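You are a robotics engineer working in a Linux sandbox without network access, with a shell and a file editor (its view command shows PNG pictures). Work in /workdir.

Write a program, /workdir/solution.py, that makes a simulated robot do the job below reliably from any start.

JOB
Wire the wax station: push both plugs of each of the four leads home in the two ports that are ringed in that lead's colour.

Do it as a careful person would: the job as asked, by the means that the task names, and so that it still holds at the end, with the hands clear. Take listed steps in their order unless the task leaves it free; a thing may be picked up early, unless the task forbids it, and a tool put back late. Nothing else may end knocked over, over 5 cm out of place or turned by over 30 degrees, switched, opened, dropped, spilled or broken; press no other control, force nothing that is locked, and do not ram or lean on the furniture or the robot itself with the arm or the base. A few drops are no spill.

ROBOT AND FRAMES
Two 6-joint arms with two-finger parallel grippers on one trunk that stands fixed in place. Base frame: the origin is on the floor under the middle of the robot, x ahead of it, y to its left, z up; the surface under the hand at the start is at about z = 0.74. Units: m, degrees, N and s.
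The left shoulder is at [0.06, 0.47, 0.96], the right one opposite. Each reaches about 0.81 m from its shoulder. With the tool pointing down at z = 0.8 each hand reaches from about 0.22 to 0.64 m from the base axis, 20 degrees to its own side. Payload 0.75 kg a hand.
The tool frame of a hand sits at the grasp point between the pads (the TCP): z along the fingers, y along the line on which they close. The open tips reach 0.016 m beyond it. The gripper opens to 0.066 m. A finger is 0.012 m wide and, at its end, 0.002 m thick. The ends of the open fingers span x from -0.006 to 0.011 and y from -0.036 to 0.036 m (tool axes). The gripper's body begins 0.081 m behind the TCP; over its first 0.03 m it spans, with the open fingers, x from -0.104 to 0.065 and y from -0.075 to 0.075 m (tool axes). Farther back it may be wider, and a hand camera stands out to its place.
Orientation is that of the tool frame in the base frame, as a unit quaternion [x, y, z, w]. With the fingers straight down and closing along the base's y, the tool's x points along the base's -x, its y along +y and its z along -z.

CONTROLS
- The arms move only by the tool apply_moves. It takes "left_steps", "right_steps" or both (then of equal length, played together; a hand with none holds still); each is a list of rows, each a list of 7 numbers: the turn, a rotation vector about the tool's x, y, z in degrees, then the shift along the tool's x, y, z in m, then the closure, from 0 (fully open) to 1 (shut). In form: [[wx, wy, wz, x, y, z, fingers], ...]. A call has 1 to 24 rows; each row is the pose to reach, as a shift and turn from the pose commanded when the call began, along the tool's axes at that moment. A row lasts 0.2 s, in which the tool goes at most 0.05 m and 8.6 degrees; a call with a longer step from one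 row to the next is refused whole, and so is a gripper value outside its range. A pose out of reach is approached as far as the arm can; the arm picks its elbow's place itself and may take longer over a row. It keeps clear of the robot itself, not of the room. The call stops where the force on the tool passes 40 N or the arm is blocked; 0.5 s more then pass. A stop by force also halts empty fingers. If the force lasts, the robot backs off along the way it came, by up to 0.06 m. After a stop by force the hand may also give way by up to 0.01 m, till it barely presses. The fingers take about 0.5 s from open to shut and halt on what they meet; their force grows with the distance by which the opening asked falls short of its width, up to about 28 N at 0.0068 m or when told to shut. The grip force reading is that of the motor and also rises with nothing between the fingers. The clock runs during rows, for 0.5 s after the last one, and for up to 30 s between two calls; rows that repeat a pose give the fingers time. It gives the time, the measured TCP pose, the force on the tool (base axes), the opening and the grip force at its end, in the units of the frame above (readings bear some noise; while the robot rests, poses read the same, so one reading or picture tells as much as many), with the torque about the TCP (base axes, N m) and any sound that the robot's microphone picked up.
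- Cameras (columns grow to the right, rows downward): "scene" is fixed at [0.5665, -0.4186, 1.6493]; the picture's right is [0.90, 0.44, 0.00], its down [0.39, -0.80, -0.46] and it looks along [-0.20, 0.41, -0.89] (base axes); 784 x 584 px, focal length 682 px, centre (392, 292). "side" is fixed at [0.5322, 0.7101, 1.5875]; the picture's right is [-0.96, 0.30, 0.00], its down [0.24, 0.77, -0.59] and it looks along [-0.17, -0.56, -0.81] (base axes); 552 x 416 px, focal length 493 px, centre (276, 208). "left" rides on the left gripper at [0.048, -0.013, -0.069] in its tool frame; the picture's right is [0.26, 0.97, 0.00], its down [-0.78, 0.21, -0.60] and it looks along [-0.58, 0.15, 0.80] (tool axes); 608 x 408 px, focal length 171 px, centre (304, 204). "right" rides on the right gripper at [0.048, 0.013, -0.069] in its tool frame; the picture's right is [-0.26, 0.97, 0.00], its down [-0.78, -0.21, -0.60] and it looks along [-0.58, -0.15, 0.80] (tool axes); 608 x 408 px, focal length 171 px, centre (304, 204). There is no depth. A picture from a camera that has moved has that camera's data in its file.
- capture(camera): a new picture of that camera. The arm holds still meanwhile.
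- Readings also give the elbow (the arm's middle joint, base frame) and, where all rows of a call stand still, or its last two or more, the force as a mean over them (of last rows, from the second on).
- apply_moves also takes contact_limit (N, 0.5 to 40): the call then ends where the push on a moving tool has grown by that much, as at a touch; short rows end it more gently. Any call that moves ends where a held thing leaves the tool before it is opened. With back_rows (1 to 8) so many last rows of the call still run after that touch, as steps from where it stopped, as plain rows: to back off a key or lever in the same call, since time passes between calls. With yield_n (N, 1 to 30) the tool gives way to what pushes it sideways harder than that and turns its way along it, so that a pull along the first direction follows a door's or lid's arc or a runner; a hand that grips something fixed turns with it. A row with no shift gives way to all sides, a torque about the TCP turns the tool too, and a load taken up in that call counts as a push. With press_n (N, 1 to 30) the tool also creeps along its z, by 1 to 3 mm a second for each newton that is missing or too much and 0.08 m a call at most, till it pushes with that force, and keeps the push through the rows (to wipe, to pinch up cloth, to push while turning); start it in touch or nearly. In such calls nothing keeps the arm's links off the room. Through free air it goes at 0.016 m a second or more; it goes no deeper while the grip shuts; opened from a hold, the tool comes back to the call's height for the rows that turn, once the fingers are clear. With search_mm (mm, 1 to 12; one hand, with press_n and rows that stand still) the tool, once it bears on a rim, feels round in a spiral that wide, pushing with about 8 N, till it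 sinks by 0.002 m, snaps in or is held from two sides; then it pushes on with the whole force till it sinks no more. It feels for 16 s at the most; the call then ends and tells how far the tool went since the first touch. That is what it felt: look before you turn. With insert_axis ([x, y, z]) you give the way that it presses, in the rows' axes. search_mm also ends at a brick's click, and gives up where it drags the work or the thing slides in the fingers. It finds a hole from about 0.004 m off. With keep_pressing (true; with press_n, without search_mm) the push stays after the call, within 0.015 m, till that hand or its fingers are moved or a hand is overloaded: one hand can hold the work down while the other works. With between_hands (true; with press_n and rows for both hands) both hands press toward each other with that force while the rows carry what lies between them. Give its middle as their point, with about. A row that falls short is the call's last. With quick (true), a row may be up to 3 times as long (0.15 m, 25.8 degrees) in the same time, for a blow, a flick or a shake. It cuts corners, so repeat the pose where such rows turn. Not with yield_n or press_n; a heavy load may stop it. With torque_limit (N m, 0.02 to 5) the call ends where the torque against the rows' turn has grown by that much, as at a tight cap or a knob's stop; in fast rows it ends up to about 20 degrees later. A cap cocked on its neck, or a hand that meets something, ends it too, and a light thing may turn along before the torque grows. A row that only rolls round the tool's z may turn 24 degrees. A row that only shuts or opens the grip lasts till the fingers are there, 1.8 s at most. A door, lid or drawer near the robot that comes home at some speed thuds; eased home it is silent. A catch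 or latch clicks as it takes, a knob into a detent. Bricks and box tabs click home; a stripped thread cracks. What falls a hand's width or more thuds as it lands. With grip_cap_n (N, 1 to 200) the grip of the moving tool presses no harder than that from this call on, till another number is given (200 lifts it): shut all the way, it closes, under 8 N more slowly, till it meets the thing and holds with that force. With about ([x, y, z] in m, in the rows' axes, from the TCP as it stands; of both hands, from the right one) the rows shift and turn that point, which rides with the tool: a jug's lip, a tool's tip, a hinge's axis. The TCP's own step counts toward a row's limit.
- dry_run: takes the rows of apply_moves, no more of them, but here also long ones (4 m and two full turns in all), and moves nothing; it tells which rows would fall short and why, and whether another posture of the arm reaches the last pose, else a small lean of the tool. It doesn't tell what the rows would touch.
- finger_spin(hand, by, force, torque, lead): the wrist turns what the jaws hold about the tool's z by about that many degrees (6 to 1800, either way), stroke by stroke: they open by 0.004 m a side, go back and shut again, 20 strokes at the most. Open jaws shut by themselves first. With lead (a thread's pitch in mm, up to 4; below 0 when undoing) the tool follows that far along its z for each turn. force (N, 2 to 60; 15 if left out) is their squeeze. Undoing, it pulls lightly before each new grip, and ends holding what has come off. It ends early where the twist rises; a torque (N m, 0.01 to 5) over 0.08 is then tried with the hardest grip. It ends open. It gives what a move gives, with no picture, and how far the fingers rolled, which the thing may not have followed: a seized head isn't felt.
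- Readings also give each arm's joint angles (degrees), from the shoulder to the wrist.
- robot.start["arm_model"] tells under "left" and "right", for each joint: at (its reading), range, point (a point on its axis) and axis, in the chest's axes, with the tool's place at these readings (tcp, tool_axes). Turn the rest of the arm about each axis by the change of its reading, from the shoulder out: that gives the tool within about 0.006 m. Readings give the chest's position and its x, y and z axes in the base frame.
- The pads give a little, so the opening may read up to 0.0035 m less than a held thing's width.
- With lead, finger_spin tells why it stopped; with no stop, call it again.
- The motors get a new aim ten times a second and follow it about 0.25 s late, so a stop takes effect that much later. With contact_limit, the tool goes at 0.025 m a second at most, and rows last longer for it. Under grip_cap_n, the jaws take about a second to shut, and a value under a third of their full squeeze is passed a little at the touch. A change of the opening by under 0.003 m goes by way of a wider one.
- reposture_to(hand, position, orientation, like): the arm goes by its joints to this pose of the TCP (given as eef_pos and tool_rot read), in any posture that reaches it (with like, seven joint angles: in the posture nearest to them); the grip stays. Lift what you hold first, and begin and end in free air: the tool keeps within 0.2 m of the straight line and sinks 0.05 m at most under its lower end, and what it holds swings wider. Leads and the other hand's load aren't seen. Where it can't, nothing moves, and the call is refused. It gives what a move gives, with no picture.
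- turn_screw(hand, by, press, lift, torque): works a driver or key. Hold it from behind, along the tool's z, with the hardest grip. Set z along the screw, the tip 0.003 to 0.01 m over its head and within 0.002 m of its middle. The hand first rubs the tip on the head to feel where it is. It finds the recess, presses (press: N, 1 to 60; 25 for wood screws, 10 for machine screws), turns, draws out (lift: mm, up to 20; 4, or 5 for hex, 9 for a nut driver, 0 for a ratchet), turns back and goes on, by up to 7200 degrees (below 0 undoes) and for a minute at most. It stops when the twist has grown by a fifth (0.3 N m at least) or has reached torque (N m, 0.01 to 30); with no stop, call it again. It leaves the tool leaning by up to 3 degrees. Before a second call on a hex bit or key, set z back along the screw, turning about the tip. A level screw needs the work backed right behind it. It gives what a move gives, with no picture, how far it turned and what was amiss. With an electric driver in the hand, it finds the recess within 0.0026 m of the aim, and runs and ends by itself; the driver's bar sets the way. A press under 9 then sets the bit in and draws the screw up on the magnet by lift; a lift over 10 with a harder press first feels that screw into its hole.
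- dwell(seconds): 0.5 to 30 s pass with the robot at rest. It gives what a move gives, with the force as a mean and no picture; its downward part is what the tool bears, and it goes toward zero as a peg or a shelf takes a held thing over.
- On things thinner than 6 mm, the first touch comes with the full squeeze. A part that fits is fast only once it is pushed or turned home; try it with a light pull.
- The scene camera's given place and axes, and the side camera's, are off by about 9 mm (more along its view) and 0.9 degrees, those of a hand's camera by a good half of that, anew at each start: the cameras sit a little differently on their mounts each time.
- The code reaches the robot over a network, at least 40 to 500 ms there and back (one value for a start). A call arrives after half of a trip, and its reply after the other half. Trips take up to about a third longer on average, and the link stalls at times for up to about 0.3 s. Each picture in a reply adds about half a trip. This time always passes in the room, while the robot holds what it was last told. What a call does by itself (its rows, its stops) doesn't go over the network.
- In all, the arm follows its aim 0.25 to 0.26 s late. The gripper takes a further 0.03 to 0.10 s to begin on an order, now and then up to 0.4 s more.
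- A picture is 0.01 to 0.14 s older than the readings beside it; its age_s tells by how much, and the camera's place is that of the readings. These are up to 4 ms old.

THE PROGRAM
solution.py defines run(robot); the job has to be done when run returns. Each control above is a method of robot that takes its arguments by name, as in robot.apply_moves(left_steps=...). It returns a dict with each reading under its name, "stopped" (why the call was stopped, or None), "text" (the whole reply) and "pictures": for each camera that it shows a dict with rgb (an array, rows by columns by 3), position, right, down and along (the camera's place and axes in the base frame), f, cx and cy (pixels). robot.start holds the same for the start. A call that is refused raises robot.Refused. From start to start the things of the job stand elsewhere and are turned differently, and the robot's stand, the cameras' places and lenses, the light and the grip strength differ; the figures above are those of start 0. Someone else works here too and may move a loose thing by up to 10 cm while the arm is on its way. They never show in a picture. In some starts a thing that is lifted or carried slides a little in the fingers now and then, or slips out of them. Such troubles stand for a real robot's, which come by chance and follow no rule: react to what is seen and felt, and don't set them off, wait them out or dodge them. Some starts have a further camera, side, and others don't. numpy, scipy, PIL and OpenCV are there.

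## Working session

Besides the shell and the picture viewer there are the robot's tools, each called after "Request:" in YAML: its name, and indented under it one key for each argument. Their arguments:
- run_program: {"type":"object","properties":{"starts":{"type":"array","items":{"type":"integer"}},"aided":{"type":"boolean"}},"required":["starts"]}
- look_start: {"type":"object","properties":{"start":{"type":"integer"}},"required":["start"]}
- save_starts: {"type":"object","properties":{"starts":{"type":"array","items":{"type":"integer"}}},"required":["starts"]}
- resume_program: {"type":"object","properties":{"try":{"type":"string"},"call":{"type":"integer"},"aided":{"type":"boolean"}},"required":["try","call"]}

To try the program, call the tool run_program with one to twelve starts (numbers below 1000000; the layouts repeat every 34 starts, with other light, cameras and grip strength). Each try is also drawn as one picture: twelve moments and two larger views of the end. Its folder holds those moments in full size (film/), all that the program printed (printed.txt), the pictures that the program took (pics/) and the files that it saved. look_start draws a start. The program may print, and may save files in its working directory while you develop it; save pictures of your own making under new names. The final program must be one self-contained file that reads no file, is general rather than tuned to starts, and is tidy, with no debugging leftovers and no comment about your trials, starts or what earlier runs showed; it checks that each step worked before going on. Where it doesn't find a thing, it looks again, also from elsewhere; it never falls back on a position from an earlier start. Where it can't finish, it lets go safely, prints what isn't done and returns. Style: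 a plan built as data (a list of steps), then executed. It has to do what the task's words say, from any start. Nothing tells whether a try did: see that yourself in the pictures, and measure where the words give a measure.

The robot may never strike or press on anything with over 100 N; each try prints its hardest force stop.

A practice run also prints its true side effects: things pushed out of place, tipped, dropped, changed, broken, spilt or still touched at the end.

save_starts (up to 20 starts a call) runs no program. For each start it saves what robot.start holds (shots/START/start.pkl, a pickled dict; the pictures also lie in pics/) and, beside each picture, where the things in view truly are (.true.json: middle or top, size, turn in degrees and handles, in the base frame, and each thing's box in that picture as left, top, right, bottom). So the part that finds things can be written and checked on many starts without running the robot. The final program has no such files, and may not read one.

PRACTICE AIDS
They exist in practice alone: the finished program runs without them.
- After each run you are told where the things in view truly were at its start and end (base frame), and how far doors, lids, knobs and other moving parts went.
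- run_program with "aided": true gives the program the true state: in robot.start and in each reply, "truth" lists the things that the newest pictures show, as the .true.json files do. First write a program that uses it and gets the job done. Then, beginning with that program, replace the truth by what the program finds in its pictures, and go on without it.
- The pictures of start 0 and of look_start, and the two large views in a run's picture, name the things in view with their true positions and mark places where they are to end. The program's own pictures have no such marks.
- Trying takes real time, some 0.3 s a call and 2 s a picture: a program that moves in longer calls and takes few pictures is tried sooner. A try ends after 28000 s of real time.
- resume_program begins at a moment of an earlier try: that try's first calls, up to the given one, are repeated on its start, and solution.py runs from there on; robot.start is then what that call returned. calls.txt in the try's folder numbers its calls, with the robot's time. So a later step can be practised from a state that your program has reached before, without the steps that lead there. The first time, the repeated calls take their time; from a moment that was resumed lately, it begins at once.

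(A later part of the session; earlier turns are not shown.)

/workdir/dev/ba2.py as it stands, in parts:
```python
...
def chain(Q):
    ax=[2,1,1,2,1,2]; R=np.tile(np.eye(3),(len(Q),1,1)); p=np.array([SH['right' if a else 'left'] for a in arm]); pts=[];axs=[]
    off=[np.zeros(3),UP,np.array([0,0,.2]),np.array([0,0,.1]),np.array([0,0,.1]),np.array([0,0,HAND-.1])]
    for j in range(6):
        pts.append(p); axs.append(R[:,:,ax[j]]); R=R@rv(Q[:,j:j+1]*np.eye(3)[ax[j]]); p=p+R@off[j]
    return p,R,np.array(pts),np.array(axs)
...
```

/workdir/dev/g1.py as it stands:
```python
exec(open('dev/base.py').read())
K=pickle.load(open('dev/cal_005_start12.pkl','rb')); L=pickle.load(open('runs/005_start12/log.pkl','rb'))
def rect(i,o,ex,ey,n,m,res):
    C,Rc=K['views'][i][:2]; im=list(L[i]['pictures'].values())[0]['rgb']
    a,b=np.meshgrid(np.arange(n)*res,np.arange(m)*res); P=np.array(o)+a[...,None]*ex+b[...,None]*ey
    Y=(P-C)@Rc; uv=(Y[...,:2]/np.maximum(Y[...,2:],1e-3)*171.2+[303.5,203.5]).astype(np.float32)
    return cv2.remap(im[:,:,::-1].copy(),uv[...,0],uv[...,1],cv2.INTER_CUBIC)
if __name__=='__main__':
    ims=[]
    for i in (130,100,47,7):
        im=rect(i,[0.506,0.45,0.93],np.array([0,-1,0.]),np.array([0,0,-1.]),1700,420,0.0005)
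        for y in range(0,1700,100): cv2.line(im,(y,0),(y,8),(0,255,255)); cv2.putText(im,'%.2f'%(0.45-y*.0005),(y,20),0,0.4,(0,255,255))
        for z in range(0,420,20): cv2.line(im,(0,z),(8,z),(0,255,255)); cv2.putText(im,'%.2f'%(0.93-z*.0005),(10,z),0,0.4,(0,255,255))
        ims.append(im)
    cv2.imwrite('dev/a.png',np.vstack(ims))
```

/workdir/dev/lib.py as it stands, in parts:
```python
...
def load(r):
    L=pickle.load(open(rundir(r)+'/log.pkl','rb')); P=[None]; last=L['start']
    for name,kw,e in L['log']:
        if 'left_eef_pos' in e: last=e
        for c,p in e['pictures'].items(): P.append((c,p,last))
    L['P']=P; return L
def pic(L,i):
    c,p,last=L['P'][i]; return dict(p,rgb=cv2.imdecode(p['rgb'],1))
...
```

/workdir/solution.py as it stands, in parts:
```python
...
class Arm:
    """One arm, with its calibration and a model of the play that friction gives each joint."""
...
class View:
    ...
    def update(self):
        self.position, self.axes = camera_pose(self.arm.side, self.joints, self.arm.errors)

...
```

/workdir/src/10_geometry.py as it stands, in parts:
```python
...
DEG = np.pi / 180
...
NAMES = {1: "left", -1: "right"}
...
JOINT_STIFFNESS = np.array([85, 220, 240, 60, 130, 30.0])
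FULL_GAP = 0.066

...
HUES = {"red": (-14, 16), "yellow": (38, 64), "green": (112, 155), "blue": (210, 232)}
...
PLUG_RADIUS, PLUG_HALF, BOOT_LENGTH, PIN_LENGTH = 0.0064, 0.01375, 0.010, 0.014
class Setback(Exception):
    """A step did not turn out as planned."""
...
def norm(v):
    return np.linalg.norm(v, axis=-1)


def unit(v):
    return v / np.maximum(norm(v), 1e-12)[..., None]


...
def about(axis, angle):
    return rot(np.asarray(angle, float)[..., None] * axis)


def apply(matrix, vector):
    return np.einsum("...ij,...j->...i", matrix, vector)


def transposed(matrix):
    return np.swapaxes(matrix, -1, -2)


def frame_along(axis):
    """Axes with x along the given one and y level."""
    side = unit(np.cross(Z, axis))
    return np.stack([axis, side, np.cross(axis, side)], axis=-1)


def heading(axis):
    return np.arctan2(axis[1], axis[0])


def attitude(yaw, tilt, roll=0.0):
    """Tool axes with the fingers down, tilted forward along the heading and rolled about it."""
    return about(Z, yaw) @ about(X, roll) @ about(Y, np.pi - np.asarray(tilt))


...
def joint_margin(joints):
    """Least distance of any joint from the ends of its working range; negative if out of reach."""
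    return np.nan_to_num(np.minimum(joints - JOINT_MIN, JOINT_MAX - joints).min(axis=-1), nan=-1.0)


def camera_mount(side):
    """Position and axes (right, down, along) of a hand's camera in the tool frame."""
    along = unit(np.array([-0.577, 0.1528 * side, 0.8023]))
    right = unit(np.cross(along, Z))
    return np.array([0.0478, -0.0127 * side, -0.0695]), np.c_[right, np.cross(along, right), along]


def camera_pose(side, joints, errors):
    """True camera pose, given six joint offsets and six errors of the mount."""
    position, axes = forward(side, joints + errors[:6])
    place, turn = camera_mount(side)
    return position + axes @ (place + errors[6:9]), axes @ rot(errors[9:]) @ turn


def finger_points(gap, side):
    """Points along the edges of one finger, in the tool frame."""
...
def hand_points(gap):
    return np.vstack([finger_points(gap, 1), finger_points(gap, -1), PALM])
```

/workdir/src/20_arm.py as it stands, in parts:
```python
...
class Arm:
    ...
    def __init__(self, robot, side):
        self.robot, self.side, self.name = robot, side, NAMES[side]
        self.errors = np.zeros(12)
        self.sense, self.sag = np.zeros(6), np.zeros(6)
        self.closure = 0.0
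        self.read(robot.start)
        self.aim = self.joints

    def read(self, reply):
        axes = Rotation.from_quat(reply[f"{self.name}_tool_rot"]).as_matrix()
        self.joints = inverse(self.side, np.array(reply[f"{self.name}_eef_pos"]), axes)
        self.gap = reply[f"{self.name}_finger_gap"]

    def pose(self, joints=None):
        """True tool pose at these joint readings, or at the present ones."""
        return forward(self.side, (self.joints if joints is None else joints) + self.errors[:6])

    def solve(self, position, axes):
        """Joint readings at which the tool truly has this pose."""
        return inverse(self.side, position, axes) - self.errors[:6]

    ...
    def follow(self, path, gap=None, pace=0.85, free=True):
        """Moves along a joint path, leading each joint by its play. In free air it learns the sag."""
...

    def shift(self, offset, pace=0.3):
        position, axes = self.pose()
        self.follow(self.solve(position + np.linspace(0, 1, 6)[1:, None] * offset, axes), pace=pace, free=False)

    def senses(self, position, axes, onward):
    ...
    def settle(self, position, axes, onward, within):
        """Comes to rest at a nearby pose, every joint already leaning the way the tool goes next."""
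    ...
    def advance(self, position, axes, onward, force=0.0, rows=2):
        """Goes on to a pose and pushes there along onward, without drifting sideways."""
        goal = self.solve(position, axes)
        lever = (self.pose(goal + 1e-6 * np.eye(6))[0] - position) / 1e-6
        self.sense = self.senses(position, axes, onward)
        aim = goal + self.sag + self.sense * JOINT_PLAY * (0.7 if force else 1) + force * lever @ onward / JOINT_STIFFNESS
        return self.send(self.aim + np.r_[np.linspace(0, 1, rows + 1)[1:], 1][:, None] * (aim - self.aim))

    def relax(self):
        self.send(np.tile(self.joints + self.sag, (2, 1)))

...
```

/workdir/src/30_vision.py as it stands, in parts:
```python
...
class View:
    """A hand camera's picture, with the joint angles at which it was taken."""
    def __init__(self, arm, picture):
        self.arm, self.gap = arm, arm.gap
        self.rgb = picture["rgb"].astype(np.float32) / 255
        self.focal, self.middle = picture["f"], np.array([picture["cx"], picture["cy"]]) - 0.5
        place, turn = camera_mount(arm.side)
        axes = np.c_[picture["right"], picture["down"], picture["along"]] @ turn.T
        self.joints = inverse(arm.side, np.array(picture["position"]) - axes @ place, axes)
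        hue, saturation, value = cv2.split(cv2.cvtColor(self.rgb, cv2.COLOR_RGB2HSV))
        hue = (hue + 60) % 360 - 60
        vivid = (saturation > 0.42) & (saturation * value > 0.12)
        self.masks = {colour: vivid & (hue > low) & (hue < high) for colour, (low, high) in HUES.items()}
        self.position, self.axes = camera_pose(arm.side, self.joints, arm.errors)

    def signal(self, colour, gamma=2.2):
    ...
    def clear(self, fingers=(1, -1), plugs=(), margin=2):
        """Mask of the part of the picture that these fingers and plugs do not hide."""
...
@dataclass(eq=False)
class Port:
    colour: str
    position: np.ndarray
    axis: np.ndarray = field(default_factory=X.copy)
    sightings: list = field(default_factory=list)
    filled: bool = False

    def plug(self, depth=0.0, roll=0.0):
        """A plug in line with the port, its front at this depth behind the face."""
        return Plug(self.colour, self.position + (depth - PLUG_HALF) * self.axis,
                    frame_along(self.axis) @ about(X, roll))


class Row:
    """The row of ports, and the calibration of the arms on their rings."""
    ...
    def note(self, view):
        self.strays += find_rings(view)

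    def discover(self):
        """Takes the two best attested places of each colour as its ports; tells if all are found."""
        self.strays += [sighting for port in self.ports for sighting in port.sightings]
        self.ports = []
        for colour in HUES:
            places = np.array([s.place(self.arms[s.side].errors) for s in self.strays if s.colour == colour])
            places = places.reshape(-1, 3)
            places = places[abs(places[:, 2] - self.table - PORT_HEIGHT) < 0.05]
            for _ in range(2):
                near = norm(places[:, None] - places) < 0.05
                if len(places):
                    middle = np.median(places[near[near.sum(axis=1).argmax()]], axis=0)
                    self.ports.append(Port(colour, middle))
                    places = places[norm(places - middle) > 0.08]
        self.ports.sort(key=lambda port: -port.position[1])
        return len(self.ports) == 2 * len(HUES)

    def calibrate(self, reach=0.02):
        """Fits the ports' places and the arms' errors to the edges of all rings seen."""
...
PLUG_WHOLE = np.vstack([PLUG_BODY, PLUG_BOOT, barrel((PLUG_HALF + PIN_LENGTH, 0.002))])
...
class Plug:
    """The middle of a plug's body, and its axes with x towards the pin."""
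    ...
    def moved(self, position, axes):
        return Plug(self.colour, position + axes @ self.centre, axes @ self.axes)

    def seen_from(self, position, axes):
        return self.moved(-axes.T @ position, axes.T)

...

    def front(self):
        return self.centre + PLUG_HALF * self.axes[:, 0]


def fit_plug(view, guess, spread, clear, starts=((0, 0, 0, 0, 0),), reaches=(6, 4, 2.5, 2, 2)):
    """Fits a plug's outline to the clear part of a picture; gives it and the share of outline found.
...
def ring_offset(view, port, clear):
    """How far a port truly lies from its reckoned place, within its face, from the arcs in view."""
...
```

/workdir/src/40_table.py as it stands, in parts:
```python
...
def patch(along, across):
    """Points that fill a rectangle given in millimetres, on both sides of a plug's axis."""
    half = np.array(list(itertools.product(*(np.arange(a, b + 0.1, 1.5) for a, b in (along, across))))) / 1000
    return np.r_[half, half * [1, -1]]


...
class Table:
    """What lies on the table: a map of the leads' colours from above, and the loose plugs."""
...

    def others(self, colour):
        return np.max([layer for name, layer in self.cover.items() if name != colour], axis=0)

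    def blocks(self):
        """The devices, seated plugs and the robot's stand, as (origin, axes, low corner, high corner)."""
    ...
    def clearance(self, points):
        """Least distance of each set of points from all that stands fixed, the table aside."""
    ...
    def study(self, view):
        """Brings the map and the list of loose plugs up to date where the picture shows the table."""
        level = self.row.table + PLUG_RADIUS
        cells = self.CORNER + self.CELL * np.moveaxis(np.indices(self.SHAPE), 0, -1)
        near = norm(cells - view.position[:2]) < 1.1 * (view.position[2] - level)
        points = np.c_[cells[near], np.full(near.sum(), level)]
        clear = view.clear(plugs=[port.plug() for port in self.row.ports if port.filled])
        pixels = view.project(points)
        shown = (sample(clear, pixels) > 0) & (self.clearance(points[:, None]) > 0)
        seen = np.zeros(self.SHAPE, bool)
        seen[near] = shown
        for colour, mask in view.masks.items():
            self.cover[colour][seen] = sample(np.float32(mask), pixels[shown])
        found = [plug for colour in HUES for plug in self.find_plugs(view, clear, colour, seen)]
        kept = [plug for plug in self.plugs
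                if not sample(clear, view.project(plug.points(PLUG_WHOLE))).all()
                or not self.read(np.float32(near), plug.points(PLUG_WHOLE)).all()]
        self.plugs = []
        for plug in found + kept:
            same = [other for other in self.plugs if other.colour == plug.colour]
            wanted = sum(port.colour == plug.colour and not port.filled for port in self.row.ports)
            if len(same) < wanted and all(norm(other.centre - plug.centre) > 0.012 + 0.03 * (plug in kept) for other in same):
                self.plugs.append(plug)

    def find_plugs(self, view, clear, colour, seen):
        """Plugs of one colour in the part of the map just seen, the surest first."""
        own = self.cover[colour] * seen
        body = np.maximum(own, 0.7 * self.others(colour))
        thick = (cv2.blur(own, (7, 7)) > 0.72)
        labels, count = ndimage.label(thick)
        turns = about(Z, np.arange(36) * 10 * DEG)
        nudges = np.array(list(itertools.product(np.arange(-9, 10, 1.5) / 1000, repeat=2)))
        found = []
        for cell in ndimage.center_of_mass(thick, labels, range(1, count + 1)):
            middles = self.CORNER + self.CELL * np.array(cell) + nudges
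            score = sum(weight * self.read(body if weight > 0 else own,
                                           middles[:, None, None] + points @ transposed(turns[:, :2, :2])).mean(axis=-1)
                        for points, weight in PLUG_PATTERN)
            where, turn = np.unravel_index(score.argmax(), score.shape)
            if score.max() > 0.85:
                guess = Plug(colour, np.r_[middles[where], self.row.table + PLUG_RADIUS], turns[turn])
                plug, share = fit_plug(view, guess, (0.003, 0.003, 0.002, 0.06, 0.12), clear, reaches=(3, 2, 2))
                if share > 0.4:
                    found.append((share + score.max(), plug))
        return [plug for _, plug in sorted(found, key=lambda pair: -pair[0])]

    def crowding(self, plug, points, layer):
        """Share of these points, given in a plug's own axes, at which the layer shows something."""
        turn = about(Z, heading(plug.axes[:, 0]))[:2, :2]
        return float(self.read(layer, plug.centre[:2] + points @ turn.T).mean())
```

```bash
cd /workdir; cat > dev/u1.py <<'EOF'
exec(open('/workdir/dev/lib.py').read())
import time
L=load(sys.argv[1]); idx=range(int(sys.argv[2]),int(sys.argv[3])+1)
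arms={s:Arm(types.SimpleNamespace(start=L['start']),s) for s in (1,-1)}
row=Row(arms); views=[]
t=time.process_time()
for i in idx:
    c,p,last=L['P'][i]; s=1 if c=='left' else -1; arms[s].read(last); v=View(arms[s],pic(L,i)); row.note(v); views.append(v)
print('note',time.process_time()-t,row.discover()); t=time.process_time()
row.calibrate(0.06); row.calibrate(); print('cal',time.process_time()-t)
for p in row.ports: print(p.colour,p.position,heading(p.axis)/DEG,len(p.sightings))
T=Table(row)
for i in idx:
    c,p,last=L['P'][i]; s=1 if c=='left' else -1; arms[s].read(last); v=View(arms[s],pic(L,i)); t=time.process_time(); T.study(v)
    print(i,'%.2f'%(time.process_time()-t),'h %.2f'%(v.position[2]-row.table),[(p.colour[0],*np.round(p.centre*1000).astype(int).tolist(),round(heading(p.axes[:,0])/DEG)) for p in T.plugs])
im=np.zeros((*T.SHAPE,3))
for c,col in dict(red=(0,0,255),yellow=(0,255,255),green=(0,255,0),blue=(255,80,0)).items(): im+=T.cover[c][...,None]*col
cv2.imwrite('dev/a.png',im[::-1,::-1].clip(0,255).astype(np.uint8))
EOF
python3 dev/u1.py 009 1 22
```

```text
note 1.2771604669999999 True
cal 2.6228183699999996
red [0.51   0.3545 0.7875] 0.3238947039731113 3
yellow [0.5103 0.2943 0.7875] 0.34063115428448193 5
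yellow [0.511  0.1384 0.7877] 0.3474514698119794 7
red [0.5115 0.0822 0.7877] 0.46882239348290794 6
green [0.5118 0.0261 0.7877] 0.4043406358839109 4
blue [ 0.5123 -0.0299  0.7876] 0.3301611287110772 5
blue [ 0.5132 -0.1661  0.7876] 0.3834615662920377 8
green [ 0.5142 -0.2964  0.7876] 0.43633874302449616 4
1 1.03 h 0.22 [('y', 357, 280, 749, 96), ('g', 278, 274, 748, 92), ('b', 376, 220, 749, 97)]
2 0.70 h 0.19 [('r', 380, 8, 750, -79), ('y', 357, 283, 748, 95), ('g', 278, 273, 748, 92), ('b', 376, 220, 748, 96)]
3 0.27 h 0.20 [('r', 380, 8, 750, -79), ('y', 357, 283, 748, 95), ('g', 278, 273, 748, 92), ('b', 376, 220, 748, 96)]
4 0.49 h 0.20 [('r', 382, -1, 748, -78), ('b', 377, 221, 748, 95), ('y', 357, 283, 748, 95), ('g', 278, 273, 748, 92)]
5 0.32 h 0.15 [('r', 382, -1, 748, -78), ('b', 377, 221, 748, 95), ('y', 357, 283, 748, 95), ('g', 278, 273, 748, 92)]
6 0.38 h 0.19 [('r', 382, -1, 748, -78), ('b', 377, 221, 748, 95), ('y', 357, 283, 748, 95), ('g', 278, 273, 748, 92)]
7 0.41 h 0.18 [('b', 377, 213, 750, 95), ('r', 382, -1, 748, -78), ('y', 357, 283, 748, 95), ('g', 278, 273, 748, 92)]
8 0.37 h 0.18 [('b', 376, 220, 749, 96), ('r', 382, -1, 748, -78), ('y', 357, 283, 748, 95), ('g', 278, 273, 748, 92)]
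9 0.38 h 0.19 [('b', 376, 220, 749, 96), ('r', 382, -1, 748, -78), ('y', 357, 283, 748, 95), ('g', 278, 273, 748, 92)]
10 0.19 h 0.14 [('b', 376, 220, 749, 96), ('r', 382, -1, 748, -78), ('y', 357, 283, 748, 95), ('g', 278, 273, 748, 92)]
11 1.07 h 0.35 [('r', 334, 488, 749, 91), ('y', 357, 279, 749, 94), ('g', 278, 268, 749, 92), ('b', 376, 219, 749, 96), ('r', 382, -1, 748, -78)]
12 0.62 h 0.22 [('g', 402, -200, 749, -76), ('b', 428, -267, 748, -83), ('r', 334, 488, 749, 91), ('y', 357, 279, 749, 94), ('g', 278, 268, 749, 92), ('b', 376, 219, 749, 96), ('r', 382, -1, 748, -78)]
13 0.66 h 0.19 [('y', 311, -193, 749, -87), ('g', 402, -202, 748, -76), ('b', 427, -265, 748, -82), ('r', 334, 488, 749, 91), ('y', 357, 279, 749, 94), ('g', 278, 268, 749, 92), ('b', 376, 219, 749, 96), ('r', 382, -1, 748, -78)]
14 0.47 h 0.19 [('y', 311, -193, 749, -87), ('g', 402, -202, 748, -76), ('b', 427, -265, 748, -82), ('r', 334, 488, 749, 91), ('y', 357, 279, 749, 94), ('g', 278, 268, 749, 92), ('b', 376, 219, 749, 96), ('r', 382, -1, 748, -78)]
15 0.61 h 0.20 [('r', 382, 0, 748, -78), ('y', 311, -196, 748, -88), ('g', 402, -202, 748, -75), ('b', 427, -265, 748, -82), ('r', 334, 488, 749, 91), ('y', 357, 279, 749, 94), ('g', 278, 268, 749, 92), ('b', 376, 219, 749, 96)]
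16 0.29 h 0.14 [('g', 401, -198, 749, -76), ('r', 382, 0, 748, -78), ('y', 311, -196, 748, -88), ('b', 427, -265, 748, -82), ('r', 334, 488, 749, 91), ('y', 357, 279, 749, 94), ('g', 278, 268, 749, 92), ('b', 376, 219, 749, 96)]
17 0.37 h 0.19 [('r', 382, -1, 748, -78), ('g', 401, -198, 749, -76), ('y', 311, -196, 748, -88), ('b', 427, -265, 748, -82), ('r', 334, 488, 749, 91), ('y', 357, 279, 749, 94), ('g', 278, 268, 749, 92), ('b', 376, 219, 749, 96)]
18 0.45 h 0.18 [('y', 312, -192, 749, -88), ('g', 402, -203, 747, -76), ('r', 382, -1, 748, -78), ('b', 427, -265, 748, -82), ('r', 334, 488, 749, 91), ('y', 357, 279, 749, 94), ('g', 278, 268, 749, 92), ('b', 376, 219, 749, 96)]
19 0.46 h 0.18 [('g', 401, -202, 748, -76), ('b', 427, -270, 748, -84), ('y', 312, -192, 749, -88), ('r', 382, -1, 748, -78), ('r', 334, 488, 749, 91), ('y', 357, 279, 749, 94), ('g', 278, 268, 749, 92), ('b', 376, 219, 749, 96)]
20 0.48 h 0.19 [('b', 428, -270, 748, -84), ('g', 401, -202, 748, -76), ('y', 312, -192, 749, -88), ('r', 382, -1, 748, -78), ('r', 334, 488, 749, 91), ('y', 357, 279, 749, 94), ('g', 278, 268, 749, 92), ('b', 376, 219, 749, 96)]
21 0.30 h 0.14 [('b', 427, -271, 748, -84), ('g', 401, -202, 748, -76), ('y', 312, -192, 749, -88), ('r', 382, -1, 748, -78), ('r', 334, 488, 749, 91), ('y', 357, 279, 749, 94), ('g', 278, 268, 749, 92), ('b', 376, 219, 749, 96)]
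22 1.13 h 0.35 [('y', 311, -194, 749, -87), ('g', 401, -198, 749, -75), ('b', 427, -271, 748, -84), ('r', 382, -1, 748, -78), ('r', 334, 488, 749, 91), ('y', 357, 279, 749, 94), ('g', 278, 268, 749, 92), ('b', 376, 219, 749, 96)]
```

View /workdir/dev/a.png

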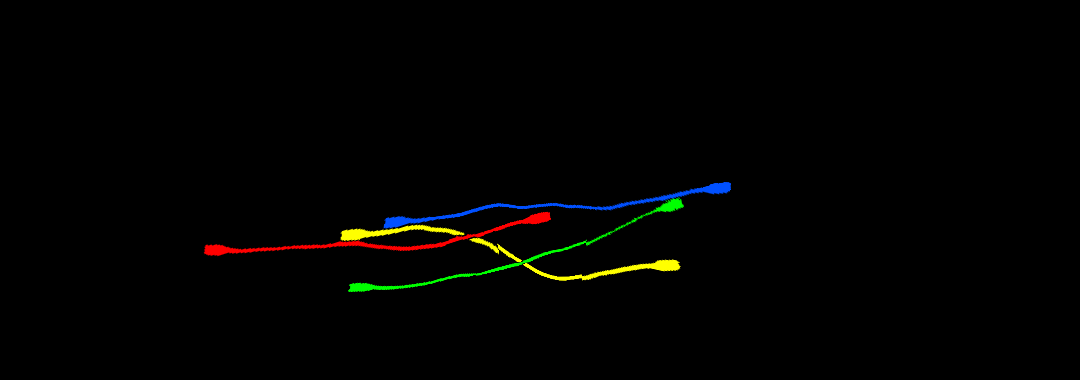

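```bash
cd /workdir; python3 - <<'EOF'
import re
def sub(f,a,b):
    s=open(f).read(); assert s.count(a)==1,(f,a,s.count(a)); open(f,'w').write(s.replace(a,b))
sub('src/10_geometry.py','''    return np.arctan2(axis[1], axis[0])''','''    return np.arctan2(axis[..., 1], axis[..., 0])''')
sub('src/10_geometry.py','''def frame_along(axis):
    """Axes with x along the given one and y level."""
    side = unit(np.cross(Z, axis))
    return np.stack([axis, side, np.cross(axis, side)], axis=-1)


def heading(axis):
    return np.arctan2(axis[..., 1], axis[..., 0])
''','''def heading(axis):
    return np.arctan2(axis[..., 1], axis[..., 0])


def frame_along(axis):
    """Level axes with x heading like the given one."""
    return about(Z, heading(axis))
''')
sub('src/10_geometry.py','FULL_GAP = 0.066','FULL_GAP, OPEN_GAP = 0.066, 0.024')
sub('src/20_arm.py','''        self.closure = 0.0
''','''        self.closure, self.hold = 0.0, None
''')
sub('src/20_arm.py','''    def shift(self, offset, pace=0.3):
        position, axes = self.pose()
        self.follow(self.solve(position + np.linspace(0, 1, 6)[1:, None] * offset, axes), pace=pace, free=False)
''','''    def rise(self, height, drift=0.0):
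        """Moves up in the plane between the fingers, so that they pass what lies between them."""
        position, axes = self.pose()
        offset = height * unit(Z - axes[2, 1] * axes[:, 1]) + drift
        self.follow(self.solve(position + np.linspace(0, 1, 6)[1:, None] * offset, axes), pace=0.3, free=False)
''')
sub('src/30_vision.py','''        self.position, self.axes = camera_pose(arm.side, self.joints, arm.errors)
''','''        self.locate()

    def locate(self):
        self.position, self.axes = camera_pose(self.arm.side, self.joints, self.arm.errors)
''')
sub('src/30_vision.py','''    filled: bool = False

    def plug(self, depth=0.0, roll=0.0):
        """A plug in line with the port, its front at this depth behind the face."""
        return Plug(self.colour, self.position + (depth - PLUG_HALF) * self.axis,
                    frame_along(self.axis) @ about(X, roll))
''','''    state: str = "empty"

    @property
    def filled(self):
        return self.state != "empty"

    def plug(self, depth=0.0):
        """A plug in line with the port, its front at this depth behind the face."""
        return Plug(self.colour, self.position + (depth - PLUG_HALF) * self.axis, frame_along(self.axis))

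    def gauge(self, plug):
        """How deep a plug's front is behind the face, and how far it is off the port's axis."""
        offset = plug.centre + PLUG_HALF * plug.axes[:, 0] - self.position
        return offset @ self.axis, norm(np.cross(offset, self.axis))
''')
sub('src/30_vision.py','''class Port:
    colour''','''class Port:
    """A port; its state is "empty", or its plug is "pushed" (still to be inspected), "loose" or "home"."""
    colour''')
sub('src/30_vision.py','''
    def front(self):
        return self.centre + PLUG_HALF * self.axes[:, 0]
''','')
sub('src/30_vision.py','''        self.strays += [sighting for port in self.ports for sighting in port.sightings]
        self.ports = []
''','''        ports = []
''')
sub('src/30_vision.py','''                if len(places):
                    middle = np.median(places[near[near.sum(axis=1).argmax()]], axis=0)
                    self.ports.append(Port(colour, middle))
                    places = places[norm(places - middle) > 0.08]
        self.ports.sort(key=lambda port: -port.position[1])
        return len(self.ports) == 2 * len(HUES)
''','''                if near.sum(axis=1).max(initial=0) < 2:
                    return False
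                ports.append(Port(colour, np.median(places[near[near.sum(axis=1).argmax()]], axis=0)))
                places = places[norm(places - ports[-1].position) > 0.08]
        self.ports = sorted(ports, key=lambda port: -port.position[1])
        return True

    def free(self, colour):
        return [port for port in self.ports if port.colour == colour and not port.filled]
''')
sub('src/40_table.py','''            wanted = sum(port.colour == plug.colour and not port.filled for port in self.row.ports)
            if len(same) < wanted and all(norm(other.centre - plug.centre) > 0.012 + 0.03 * (plug in kept) for other in same):
                self.plugs.append(plug)
''','''            apart = all(norm(other.centre - plug.centre) > (0.04 if plug in kept else 0.012) for other in same)
            if apart and len(same) < len(self.row.free(plug.colour)):
                self.plugs.append(plug)
''')
s=open('src/40_table.py').read(); s=s[:s.index('    def crowding')]+'''    def crowding(self, plug, points, own_from=0.0):
        """Share of these points, in a plug's own axes, on which leads lie; its own only so far out."""
        turn = frame_along(plug.axes[..., 0])[..., :2, :2]
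        places = plug.centre[..., None, :2] + points @ transposed(turn)
        layers = [self.read(layer, places) * ((abs(points[:, 1]) >= own_from) | (colour != plug.colour))
                  for colour, layer in self.cover.items()]
        return np.max(layers, axis=0).mean(axis=-1)
'''
s=s.replace('''    def others(self, colour):
        return np.max([layer for name, layer in self.cover.items() if name != colour], axis=0)

''','').replace("body = np.maximum(own, 0.7 * self.others(colour))","body = np.maximum(own, 0.7 * np.max(list(self.cover.values()), axis=0))")
open('src/40_table.py','w').write(s)
EOF
cat > src/50_planning.py <<'EOF'


# ---------------------------------------------------------------- choosing grips, postures and routes

HOVER, STAND_OFF, ARRIVAL = 0.032, 0.02, 0.03
LEAD_SPAN = 0.42
DETOUR = 1.5


@dataclass(eq=False)
class Grip:
    """A way of taking a plug: how it then lies in the tool frame, and how the hand comes down on it."""
    hold: Plug
    roll: float
    gap: float
    press: float
    footprint: np.ndarray
    firm: bool
    cost: float


def make_grip(tilt, roll, along, gap, floor=0.0):
    """Grip with the fingertips at floor over the table; given in degrees and millimetres.

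    A negative tilt turns the hand round. Only a grip that leans well forward is firm enough to seat a plug.
    """
    axes = attitude(np.pi * (tilt < 0), abs(tilt) * DEG)
    position = along / 1000 * X - axes @ [0.001, 0, 0.0125]
    fingers = np.vstack([finger_points(2 * PLUG_RADIUS, side) for side in (1, -1)])
    lowest = ((position + fingers @ axes.T) @ about(X, roll * DEG)[2]).min()
    position[2] += (floor / 1000 - PLUG_RADIUS - lowest) / np.cos(roll * DEG)
    middle = along - 0.12 * tilt
    firm = tilt > 20 and abs(roll) < 20 and abs(along) < 5 and not floor
    cost = abs(roll) / 30 + abs(along) / 20 + (24 - gap) / 15 + floor / 10
    cost += (30 - tilt) / 25 if firm else DETOUR + 0.1 * (tilt < 0)
    return Grip(Plug("", np.zeros(3), np.eye(3)).seen_from(position, axes), roll * DEG, gap / 1000,
                0.0 if floor else 0.0025, patch((middle - 7.5, middle + 7.5), (0.75, 8 if floor else gap / 2 + 3.5)),
                firm, cost)


GRIPS = sorted((make_grip(*choice) for choice in itertools.chain(
    itertools.product((30, 22), (0, 8, -8, 15, -15), (0, 3, -3), (24, 19)),
    itertools.product((5, -5, -25), (0, 12, -12, 24, -24, 35, -35), (0, 8, -8, -19), (19,)),
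    itertools.product((25,), (0, 24, -24, 35, -35), (0.1, 8, -8, -19), (19,)),
    itertools.product((5, -5), (0,), (0, 8, -8), (19,), (4.5,)))), key=lambda grip: grip.cost)
BEST_GRIP = GRIPS[0]


@dataclass(eq=False)
class Move:
    """Which arm takes a plug, and how. With a roll it seats the plug; without, it lays it down handier."""
    cost: float
    plug: Plug
    port: Port
    arm: Arm
    grip: Grip
    roll: float = None


def tool_pose(plug, hold, roll=0.0, height=0.0):
    """Pose of the tool that holds a level plug in its place, rolled about it and raised off it."""
    turn = frame_along(plug.axes[..., 0]) @ about(X, roll)
    axes = turn @ hold.axes.T
    return plug.centre + height * turn[..., 2] - axes @ hold.centre, axes


def strain(arm, *poses):
    """Cost of taking up these poses: nothing at ease, 1 at the ends of the joints' ranges."""
    margin = np.min([joint_margin(arm.solve(*pose)) for pose in poses], axis=0)
    return np.where(margin > 0, (1 - margin / (16 * DEG)).clip(0), np.inf)


def posed(points, position, axes):
    return position[..., None, :] + points @ transposed(axes)


def squeeze(table, gap, *poses, ample=0.008):
    """Cost of the hand's nearness to fixed things in these poses."""
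    room = np.min([table.clearance(posed(hand_points(gap), *pose)) for pose in poses], axis=0)
    return np.where(room > 0, (1 - room / ample).clip(0), np.inf)


def seating(table, arm, port, hold, rolls=np.arange(-40, 41, 5) * DEG):
    """Cost and roll of the best way for an arm to seat a plug that it holds so."""
    poses = [tool_pose(port.plug(depth), hold, rolls, height) for depth, height in ((0, 0), (-ARRIVAL, 0), (0, HOVER))]
    costs = strain(arm, *poses) + squeeze(table, OPEN_GAP, *poses, ample=0.005) + 0.5 * (rolls / (40 * DEG)) ** 2
    return costs.min(), rolls[costs.argmin()]


def best_move(table, plug, port, tries):
    """The cheapest way to get a plug into its port or on its way there; what was tried before costs more."""
    seats, best = {}, Move(np.inf, plug, port, None, None)
    for grip in GRIPS:
        if grip.cost >= best.cost:
            break
        poses = [tool_pose(plug, grip.hold, grip.roll, height) for height in (0, HOVER)]
        crowd = table.crowding(plug, grip.footprint, own_from=0.0095)
        base = grip.cost + 0.7 * tries[port, grip] + min(25 * crowd, 1.5) + 5 * crowd
        if base < best.cost:
            base += 1.5 * squeeze(table, grip.gap, *poses)
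        for arm in table.row.arms.values() if base < best.cost else ():
            cost, roll = base + strain(arm, *poses), None
            options = [(cost + DETOUR * grip.firm + 0.8 * tries[port, "lay"], None)]
            if grip.firm and cost < best.cost:
                key = arm, grip.hold.axes.tobytes()
                seats[key] = seats.get(key) or seating(table, arm, port, grip.hold)
                options.append((cost + seats[key][0] + 0.8 * tries[port, "seat"], seats[key][1]))
            cost, roll = min(options, key=lambda option: option[0])
            if cost < best.cost:
                best = Move(cost, plug, port, arm, grip, roll)
    return best


def best_spot(table, move):
    """A free place to lay the held plug, from which it can be taken firmly and seated."""
    row, hold = table.row, move.arm.hold
    now = hold.moved(*move.arm.pose())
    grid = np.array(list(itertools.product(np.arange(0.26, move.port.position[0] - 0.07, 0.02),
                                           np.arange(-0.5, 0.51, 0.02), np.arange(-90, 91, 30) * DEG)))
    spots = Plug(move.port.colour, np.c_[grid[:, :2], np.full(len(grid), row.table + PLUG_RADIUS)],
                 about(Z, grid[:, 2]))
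    laying, taking = ([tool_pose(spots, held, 0.0, height) for height in (0, HOVER)] for held in (hold, BEST_GRIP.hold))
    costs = strain(move.arm, *laying) + 3 * norm(spots.centre - now.centre) + 0.5 * norm(spots.axes[..., 0] - now.axes[:, 0])
    costs += np.min([seating(table, arm, move.port, BEST_GRIP.hold)[0] + strain(arm, *taking)
                     for arm in row.arms.values()], axis=0)
    costs += 20 * table.crowding(spots, patch((-30, 33), (0.75, 22))[::5])
    anchors = [port.plug().centre for port in row.ports if port.colour == spots.colour and port.filled]
    anchors += [plug.centre for plug in table.plugs if plug.colour == spots.colour]
    for anchor in anchors:
        costs += 15 * (norm(spots.centre - anchor) + 0.1 * norm(unit(spots.centre - anchor) - spots.axes[..., 0])
                       - LEAD_SPAN).clip(0)
    for k in np.argsort(costs)[:np.isfinite(costs).sum()]:
        poses = [(positions[k], axes[k]) for positions, axes in laying + taking]
        if squeeze(table, OPEN_GAP, *poses, ample=0.012) == 0:
            return Plug(spots.colour, spots.centre[k], spots.axes[k])
    raise Setback("there is no free place to lay the plug")


def viewpoint(table, arm, target, distance):
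    """Cost and pose of the best way for a hand's camera to look down on the target, past the fingers."""
    tilt, roll, farther = np.array(list(itertools.product(np.arange(-15, 36, 10) * DEG, np.arange(-40, 41, 10) * DEG,
                                                          (0, 0.05, 0.1)))).T
    axes, ray = attitude(0.0, tilt, roll), about(Y, -8 * DEG)[:, 2]
    positions = target - apply(axes, camera_mount(arm.side)[0] + (distance + farther[:, None]) * ray)
    costs = (strain(arm, (positions, axes)) + squeeze(table, OPEN_GAP, (positions, axes), ample=0.03) * 3
             + 5 * (1 + (axes @ ray)[:, 2]) + 4 * farther)
    return costs.min(), positions[costs.argmin()], axes[costs.argmin()]


def route(table, arm, goal, gap):
    """A joint path to the goal that arches over the leads and keeps the hand off all fixed things."""
    points = hand_points(gap) if arm.hold is None else np.r_[hand_points(gap), arm.hold.points(PLUG_WHOLE[::4])]
    phase = np.linspace(0, np.pi, 33)[:, None]
    share, arch = (1 - np.cos(phase)) / 2, np.sin(phase)
    swing = arm.joints + share * (goal - arm.joints)
    curve, axes = arm.pose(swing)
    line = curve[0] + share * (curve[-1] - curve[0])
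    best, best_slack = None, -0.008
    for (up, back), base, solved in itertools.product(
            ((0, 0), (0.02, 0), (0.04, 0), (0.06, 0.03), (0.1, 0), (0.1, 0.06), (0.16, 0.1)), (line, curve), (6, 3)):
        path = np.c_[arm.solve(base + arch * (up * Z - back * table.row.inward), axes)[:, :solved], swing[:, solved:]]
        margins = joint_margin(path)
        if margins.min() < min(margins[0], margins[-1], 0) - 3 * DEG or abs(np.diff(path, axis=0)).max() > 25 * DEG:
            continue
        positions, turns = arm.pose(path)
        hands = posed(points, positions, turns)
        room = np.array([table.clearance(hands), hands[..., 2].min(axis=-1) - table.row.table - 0.045])
        needed = np.minimum(*(room[:, [end]] + 0.35 * norm(positions - positions[end]) for end in (0, -1)))
        slack = (room - needed.clip(max=0.015)).min()
        if slack > -0.002:
            return path
        if slack > best_slack:
            best, best_slack = path, slack
    if best is None:
        raise Setback(f"the {arm.name} arm has no clear way")
    return best
EOF
cat > src/60_job.py <<'EOF'


# ---------------------------------------------------------------- the job

# Poses of the left hand from which the rings are sighted, mirrored for the right: x, y, z, yaw, tilt.
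PARK = (0.32, 0.45, 1.02, 0, 0)
SURVEYS = [
    [(0.44, 0.40, 0.97, 0, 25), (0.36, 0.22, 0.92, 0, 40), (0.36, 0.13, 0.83, 90, 40), (0.36, 0.05, 0.92, 90, 5),
     (0.44, -0.03, 0.97, 0, 40), (0.36, 0.05, 0.87, -90, 5), (0.43, 0.13, 0.92, 0, 25), PARK],
    [(0.40, y, 0.90, 10, 22) for y in (0.48, 0.36, 0.24, 0.12, 0.02)] + [PARK],
    [(0.38, y, 0.87, -40, 20) for y in (0.55, 0.42, 0.30, 0.18, 0.06)] + [PARK]]
# Places (x, y) looked at in search of plugs, and the camera's distance from them.
SEARCHES = [([(0.30, 0.42), (0.44, 0.42), (0.44, 0.14), (0.30, 0.14)], 0.26),
            ([(0.36, 0.58), (0.24, 0.30), (0.48, 0.30), (0.38, 0.20), (0.48, 0.06), (0.24, 0.06)], 0.19)]
# Shifts across the port (left, up) at which the pin is offered to it, and the forces of a push.
NUDGES = np.array([(0, 0), (0, 0.0015), (0, -0.0015), (0.0015, 0), (-0.0015, 0)])
FORCES = (4, 8, 12, 16, 20, 24, 28)
HOME_DEPTH = -0.003
MOST_TRIES, MOST_PLANS = 8, 150


def departures(*sizes):
    """Starts for fit_plug: the guess itself, and both ways by each size in its own direction."""
    return np.r_[np.zeros((1, 5)), [way * row for row in np.diag(sizes) if row.any() for way in (1, -1)]]


class Job:
    """Builds plans, as lists of (step, arguments...), from what is known so far, and carries them out."""

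    def __init__(self, robot):
        self.robot = robot
        self.arms = {side: Arm(robot, side) for side in NAMES}
        self.row = Row(self.arms)
        self.table = Table(self.row)
        self.views, self.tries, self.busy = [], Counter(), 1

    # ---- plans

    def next_plan(self):
        """The next list of steps; empty once all is done, or nothing more can be."""
        ports = self.row.ports
        if not ports:
            return self.plan_survey()
        for port in ports:
            if port.state == "loose" and self.tries[port] < MOST_TRIES:
                move = self.port_move(port)
                return [(self.begin, move), (self.hover, move), (self.grasp, move), (self.draw_out, move),
                        (self.seat, move), (self.let_go, move.arm), (self.inspect, port, move)]
        move = min(self.moves(), key=lambda move: move.cost, default=None)
        if move is not None:
            return self.plan_move(move) if move.plug.fresh else [(self.review, move.plug)]
        return self.plan_search() or [(self.inspect, port) for port in ports[::self.busy] if port.state == "pushed"]

    def plan_survey(self):
        self.tries["survey"] += 1
        if self.tries["survey"] > len(SURVEYS):
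            return []
        poses = SURVEYS[self.tries["survey"] - 1]
        sightings = [(self.sight, arm, pose) for arm in self.arms.values() for pose in poses]
        return sightings + [(self.calibrate,)] + self.search_steps(*SEARCHES[0])

    def plan_search(self):
        if not self.missing() or self.tries["search"] >= 2 * len(SEARCHES):
            return []
        self.tries["search"] += 1
        return self.search_steps(*SEARCHES[(self.tries["search"] - 1) % len(SEARCHES)])

    def search_steps(self, places, distance):
        return [(self.search, x, side * y, distance) for side in (self.busy, -self.busy) for x, y in places]

    def plan_move(self, move):
        fetch = [(self.begin, move), (self.hover, move), (self.grasp, move), (self.lift, move)]
        if move.roll is None:
            return fetch + [(self.lay_down, move), (self.let_go, move.arm)]
        return fetch + [(self.seat, move), (self.let_go, move.arm), (self.inspect, move.port, move)]

    def moves(self):
        """The best move for each loose plug; cheaper for those that should not wait."""
        for colour in HUES:
            plugs = sorted((plug for plug in self.table.plugs if plug.colour == colour), key=lambda p: -p.centre[1])
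            ports = self.row.free(colour)
            if len(plugs) == 1:
                ports.sort(key=lambda port: norm(port.position - plugs[0].centre - 0.25 * plugs[0].axes[:, 0]))
            for plug, port in zip(plugs, ports):
                move = best_move(self.table, plug, port, self.tries)
                drag = max(norm(port.position - other.centre) for other in plugs if other is not plug or len(plugs) == 1)
                move.cost += (0.4 * (not plug.fresh) + 0.2 * (move.arm is not self.arms[self.busy])
                              - 2.5 * ((port.position - plug.centre) @ port.axis < 0.09) - 0.8 * (len(ports) == 1)
                              + 8 * max(drag - LEAD_SPAN, 0) * (len(plugs) == 2)
                              + 8 * self.table.crowding(plug, patch((6, 27), (0.75, 6)), own_from=0.01))
                if np.isfinite(move.cost) and self.tries[port] < MOST_TRIES:
                    yield move

    def port_move(self, port):
        """The best way to take hold of the plug in a port."""
        (cost, roll), arm = min(((seating(self.table, arm, port, BEST_GRIP.hold), arm) for arm in self.arms.values()),
                                key=lambda pair: pair[0][0])
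        return Move(cost, port.plug(), port, arm, replace(BEST_GRIP, roll=roll, press=0.0), roll)

    def missing(self):
        return any(sum(plug.colour == port.colour for plug in self.table.plugs) < len(self.row.free(port.colour))
                   for port in self.row.ports if not port.filled and self.tries[port] < MOST_TRIES)

    def execute(self, plan):
        """Runs the steps in turn; after a setback it frees the hands and leaves the rest."""
        for step, *arguments in plan:
            try:
                step(*arguments)
            except (Setback, self.robot.Refused) as reason:
                print(f"Step '{step.__name__}' failed: {reason}.")
                if step != self.sight and step != self.search:
                    return self.recover(arguments)

    def recover(self, arguments):
        for move in arguments:
            if isinstance(move, Move) and move.arm.closure > 0.9:
                if move.arm.hold is not None and move.arm.gap > 0.003:
                    self.execute([(self.lay_down_anyhow, move.arm, move.port)])
                self.execute([(self.let_go, move.arm)])

    # ---- moving and looking

    def station(self, arm, pose):
        x, y, z, yaw, tilt = pose
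        return np.array([x, arm.side * y, z]), attitude(arm.side * yaw * DEG, tilt * DEG)

    def travel(self, arm, position, axes, gap=None):
        goal = arm.solve(position, axes)
        if not np.isfinite(goal).all():
            raise Setback(f"out of the {arm.name} arm's reach")
        arm.follow(route(self.table, arm, goal, max(arm.gap, gap or 0))[1:], gap)

    def park(self, arm):
        position, axes = self.station(arm, PARK)
        if norm(arm.pose()[0] - position) > 0.05:
            self.travel(arm, position, axes)

    def go(self, arm, position, axes, gap=None):
        """Takes a hand to a pose, with the other one out of its way."""
        self.park(self.arms[-arm.side])
        self.busy = arm.side
        self.travel(arm, position, axes, gap)

    def look(self, arm):
        view = arm.look()
        self.row.note(view)
        return view

    def sight(self, arm, pose):
        self.go(arm, *self.station(arm, pose), gap=0.0)
        self.views.append(self.look(arm))

    def calibrate(self):
        if not self.row.discover():
            raise Setback("not all rings are in sight")
        self.row.calibrate(reach=0.06)
        self.row.calibrate()
        for view in self.views:
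            view.locate()
            self.table.study(view)

    def look_down(self, target, distance):
        options = [(*viewpoint(self.table, arm, target, distance), arm) for arm in self.arms.values()]
        cost, position, axes, arm = min(options, key=lambda option: option[0] + 0.5 * (option[3].side != self.busy))
        if not np.isfinite(cost):
            raise Setback("no hand can look there")
        self.go(arm, position, axes, gap=OPEN_GAP)
        self.table.study(self.look(arm))

    def search(self, x, y, distance):
        if self.missing():
            self.look_down(np.array([x, y, self.row.table]), distance)

    def review(self, plug):
        """Sees afresh how a plug lies, and what lies round it."""
        self.table.plugs.remove(plug)
        self.look_down(plug.centre, 0.19)

    # ---- handling a plug

    def begin(self, move):
        """Counts the try, and marks all that it may disturb to be seen again."""
        port, kind = move.port, "lay" if move.roll is None else "seat"
        print(f"{port.colour.capitalize()} plug, {move.arm.name} hand: {kind} it.")
        self.tries.update([port, (port, kind), (port, move.grip)])
        self.tries["search"] = 0
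        for plug in self.table.plugs:
            plug.fresh = False
        for other in self.row.ports:
            other.state = "pushed" if other.state == "home" else other.state
        self.row.calibrate()

    def hover(self, move):
        """Stops just over the plug and sees exactly how it lies."""
        arm, grip = move.arm, move.grip
        self.go(arm, *tool_pose(move.plug, grip.hold, grip.roll, HOVER), gap=grip.gap)
        view = self.look(arm)
        plug, share = fit_plug(view, move.plug, (0.004, 0.004, 0.0015, 0.06, 0.12), view.clear(),
                               departures(0.006, 0.005, 0, 0, 0))
        if share < 0.45 or norm(plug.centre - move.plug.centre) > 0.012:
            raise Setback("the plug is not where it was")
        self.table.plugs = [other for other in self.table.plugs if other is not move.plug]
        move.plug = plug

    def grasp(self, move):
        arm, grip = move.arm, move.grip
        above, on = (tool_pose(move.plug, grip.hold, grip.roll, height) for height in (0.015, -grip.press))
        down = unit(on[0] - above[0])
        arm.settle(*above, down, within=0.0012)
        arm.advance(*on, down, rows=3)
        arm.grip(0.0)
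        if not (0.0095 < arm.gap < 0.0135 if move.roll is not None else arm.gap > 0.003):
            self.table.plugs.append(replace(move.plug, fresh=False))
            raise Setback("the fingers did not close on the plug alone")
        arm.hold = replace(grip.hold, colour=move.plug.colour)

    def lift(self, move):
        """Draws the plug back from under whatever lies on its nose, and up."""
        back = -0.012 * move.plug.axes[:, 0]
        tight = squeeze(self.table, move.arm.gap, (move.arm.pose()[0] + back + HOVER / 2 * Z, move.arm.pose()[1]))
        move.arm.rise(HOVER, 0.0 if tight else back)
        if move.arm.gap < 0.003:
            raise Setback("the plug slipped out")

    def lay_down(self, move):
        arm, spot = move.arm, best_spot(self.table, move)
        self.go(arm, *tool_pose(spot, arm.hold, 0.0, HOVER))
        arm.advance(*tool_pose(spot, arm.hold), -Z, rows=4)
        self.table.plugs.append(replace(spot, fresh=False))

    def lay_down_anyhow(self, arm, port):
        self.lay_down(Move(0.0, None, port, arm, None))

    def let_go(self, arm):
        arm.hold = None
        arm.relax()
        arm.grip(OPEN_GAP)
        arm.rise(HOVER)

    def find_held(self, move, view):
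        """Sees how the plug really lies between the fingers."""
        arm = move.arm
        guess = replace(move.grip.hold, colour=move.port.colour).moved(*arm.pose())
        plug, share = fit_plug(view, guess, (0.003, 0.0005, 0.0012, 0.1, 0.03), view.clear(fingers=(-arm.side,)),
                               departures(0.005, 0, 0.003, 10 * DEG, 0))
        if share < 0.4:
            raise Setback("the plug does not lie well in the fingers")
        arm.hold = plug.seen_from(*arm.pose())
        return plug

    def find_port(self, port, view, plug):
        """The port as this picture shows it, beside the plug."""
        return replace(port, position=port.position + ring_offset(view, port, view.clear(plugs=[plug])))

    def seat(self, move):
        """Lines the pin up with the port by sight and pushes it home; after a miss it tries a little aside."""
        arm = move.arm
        for nudge in NUDGES:
            self.go(arm, *tool_pose(move.port.plug(-ARRIVAL), arm.hold, move.roll))
            view = self.look(arm)
            port = self.find_port(move.port, view, self.find_held(move, view))
            port.position = port.position + frame_along(port.axis)[:, 1:] @ nudge
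            if squeeze(self.table, arm.gap, tool_pose(move.port.plug(), arm.hold, move.roll)) > 1:
                raise Setback("the plug has slid too far back in the fingers")
            arm.settle(*tool_pose(port.plug(-STAND_OFF), arm.hold, move.roll), port.axis, within=0.0008)
            try:
                if self.push(move, port):
                    move.port.state = "pushed"
                    return
            except Setback as reason:
                print(f"The push failed: {reason}.")
            self.draw_out(move)
        raise Setback("the plug does not go in")

    def push(self, move, port):
        """Feeds the plug in till it meets resistance, then presses harder till it snaps. Tells if it is home."""
        arm = move.arm

        def feed(depth, force=0.0):
            heard = arm.advance(*tool_pose(port.plug(depth), arm.hold, move.roll), port.axis, force)
            return "snap" in heard, *port.gauge(arm.hold.moved(*arm.pose()))

        for goal in (-0.014, -0.011, -0.008, -0.005):
            _, depth, _ = feed(goal)
            if depth < goal - 0.002:
                break
        for force in FORCES:
            snapped, depth, astray = feed(depth, force)
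            if snapped:
                feed(depth, force + 3)
                return True
            if astray > 0.004 or depth > 0.004:
                break
        view = arm.look()
        plug = self.find_held(move, view)
        depth, astray = self.find_port(move.port, view, plug).gauge(plug)
        return depth > HOME_DEPTH and astray < 0.003

    def draw_out(self, move):
        """Draws the pin straight out of the port, or off the face."""
        arm, port = move.arm, move.port
        for force in (0, 0, 6, 12, 18, 18, 18, 18):
            plug = arm.hold.moved(*arm.pose())
            if port.gauge(plug)[0] < -PIN_LENGTH or arm.gap < 0.003:
                port.state = "empty"
                return
            arm.advance(arm.pose()[0] - 0.007 * port.axis, arm.pose()[1], -port.axis, force)
        arm.hold, port.state = None, "pushed"
        raise Setback("the plug sticks in the port")

    def inspect(self, port, just_left=None):
        """Sees from above whether a port's plug is home."""
        move = just_left or self.port_move(port)
        if not just_left:
            self.go(move.arm, *tool_pose(move.plug, move.grip.hold, move.roll, HOVER), gap=OPEN_GAP)
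        view = move.arm.look()
        seen = self.find_port(port, view, port.plug())
        plug, share = fit_plug(view, seen.plug(-0.001), (0.004, 0.0005, 0.0004, 0.03, 0.03), view.clear(),
                               departures(0.005, 0, 0, 0, 0))
        port.state = "empty" if share < 0.35 else "home" if seen.gauge(plug)[0] > HOME_DEPTH else "loose"
        if port.state != "home":
            raise Setback(f"a {port.colour} port is {port.state}")

    def report(self):
        undone = [port for port in self.row.ports if port.state != "home"]
        if not self.row.ports:
            print("Not done: the ports were not found, so no lead is wired.")
        elif not undone:
            print("Done: all eight plugs are home.")
        for port in undone:
            print(f"Not done: no plug is seen home in the {port.colour} port at y = {port.position[1]:.2f} m.")


def run(robot):
    job = Job(robot)
    for _ in range(MOST_PLANS):
        plan = job.next_plan()
        if not plan:
            break
        job.execute(plan)
    for arm in job.arms.values():
        job.execute([(job.park, arm)])
    job.report()
EOF
cat src/*.py > /tmp/s.py && cd /tmp && python3 -c "
import s, numpy as np
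np.set_printoptions(precision=4,suppress=True)
print(len(s.GRIPS), sum(g.firm for g in s.GRIPS)); 
for g in s.GRIPS[:3]+s.GRIPS[-3:]: print(g.hold.centre,g.hold.axes[:,0],g.roll,g.gap,g.cost,g.firm)
"; cat /workdir/dev/g4.py | head -40
```

```text
170 61
[0.0012 0.     0.0128] [-0.866  0.     0.5  ] 0.0 0.024 0.0 True
[0.0038 0.     0.0113] [-0.866  0.     0.5  ] 0.0 0.024 0.15 True
[-0.0014  0.      0.0143] [-0.866  0.     0.5  ] 0.0 0.024 0.15 True
[ 0.0201 -0.      0.013 ] [ 0.9962 -0.     -0.0872] -0.6108652381980153 0.019 4.050000000000001 False
[ 0.0201 -0.      0.0085] [ 0.9063 -0.     -0.4226] 0.6108652381980153 0.019 4.050000000000001 False
[ 0.0201 -0.      0.0085] [ 0.9063 -0.     -0.4226] -0.6108652381980153 0.019 4.050000000000001 False
exec(open('dev/g1.py').read().split("if __name__")[0])
import json
T=[t for t in json.load(open('shots/12/pics/000_scene.true.json'))['things'] if 'plug' in t['name']]
ims=[]
for t in T:
    c=np.array(t['centre']); best=[]
    for i,(C,Rc,_,_) in K['views'].items():
        Y=(c-C)@Rc; uv=Y[:2]/Y[2]*171
        if Y[2]>0 and abs(uv[0])<230 and -165<uv[1]<-50: best.append((Y[2]/((C-c)[2]/np.linalg.norm(C-c)),i))
    if not best: continue
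    i=min(best)[1]; print(t['name'],c,min(best),K['views'][i][0]-c)
    im=rect(i,[c[0]+0.02,c[1]+0.045,0.7825-0.042+0.0065],np.array([0,-1,0.]),np.array([-1,0,0.]),900,400,0.0001)
    for u in range(0,900,50): cv2.line(im,(u,0),(u,400),(255,255,255) if u!=450 else (0,0,0))
    for u in range(0,400,50): cv2.line(im,(0,u),(900,u),(255,255,255) if u!=200 else (0,0,0))
    ims.append(im)
while len(ims)%2: ims.append(0*im)
cv2.imwrite('dev/a.png',np.vstack([np.hstack(ims[i:i+2]) for i in range(0,len(ims),2)]))
```

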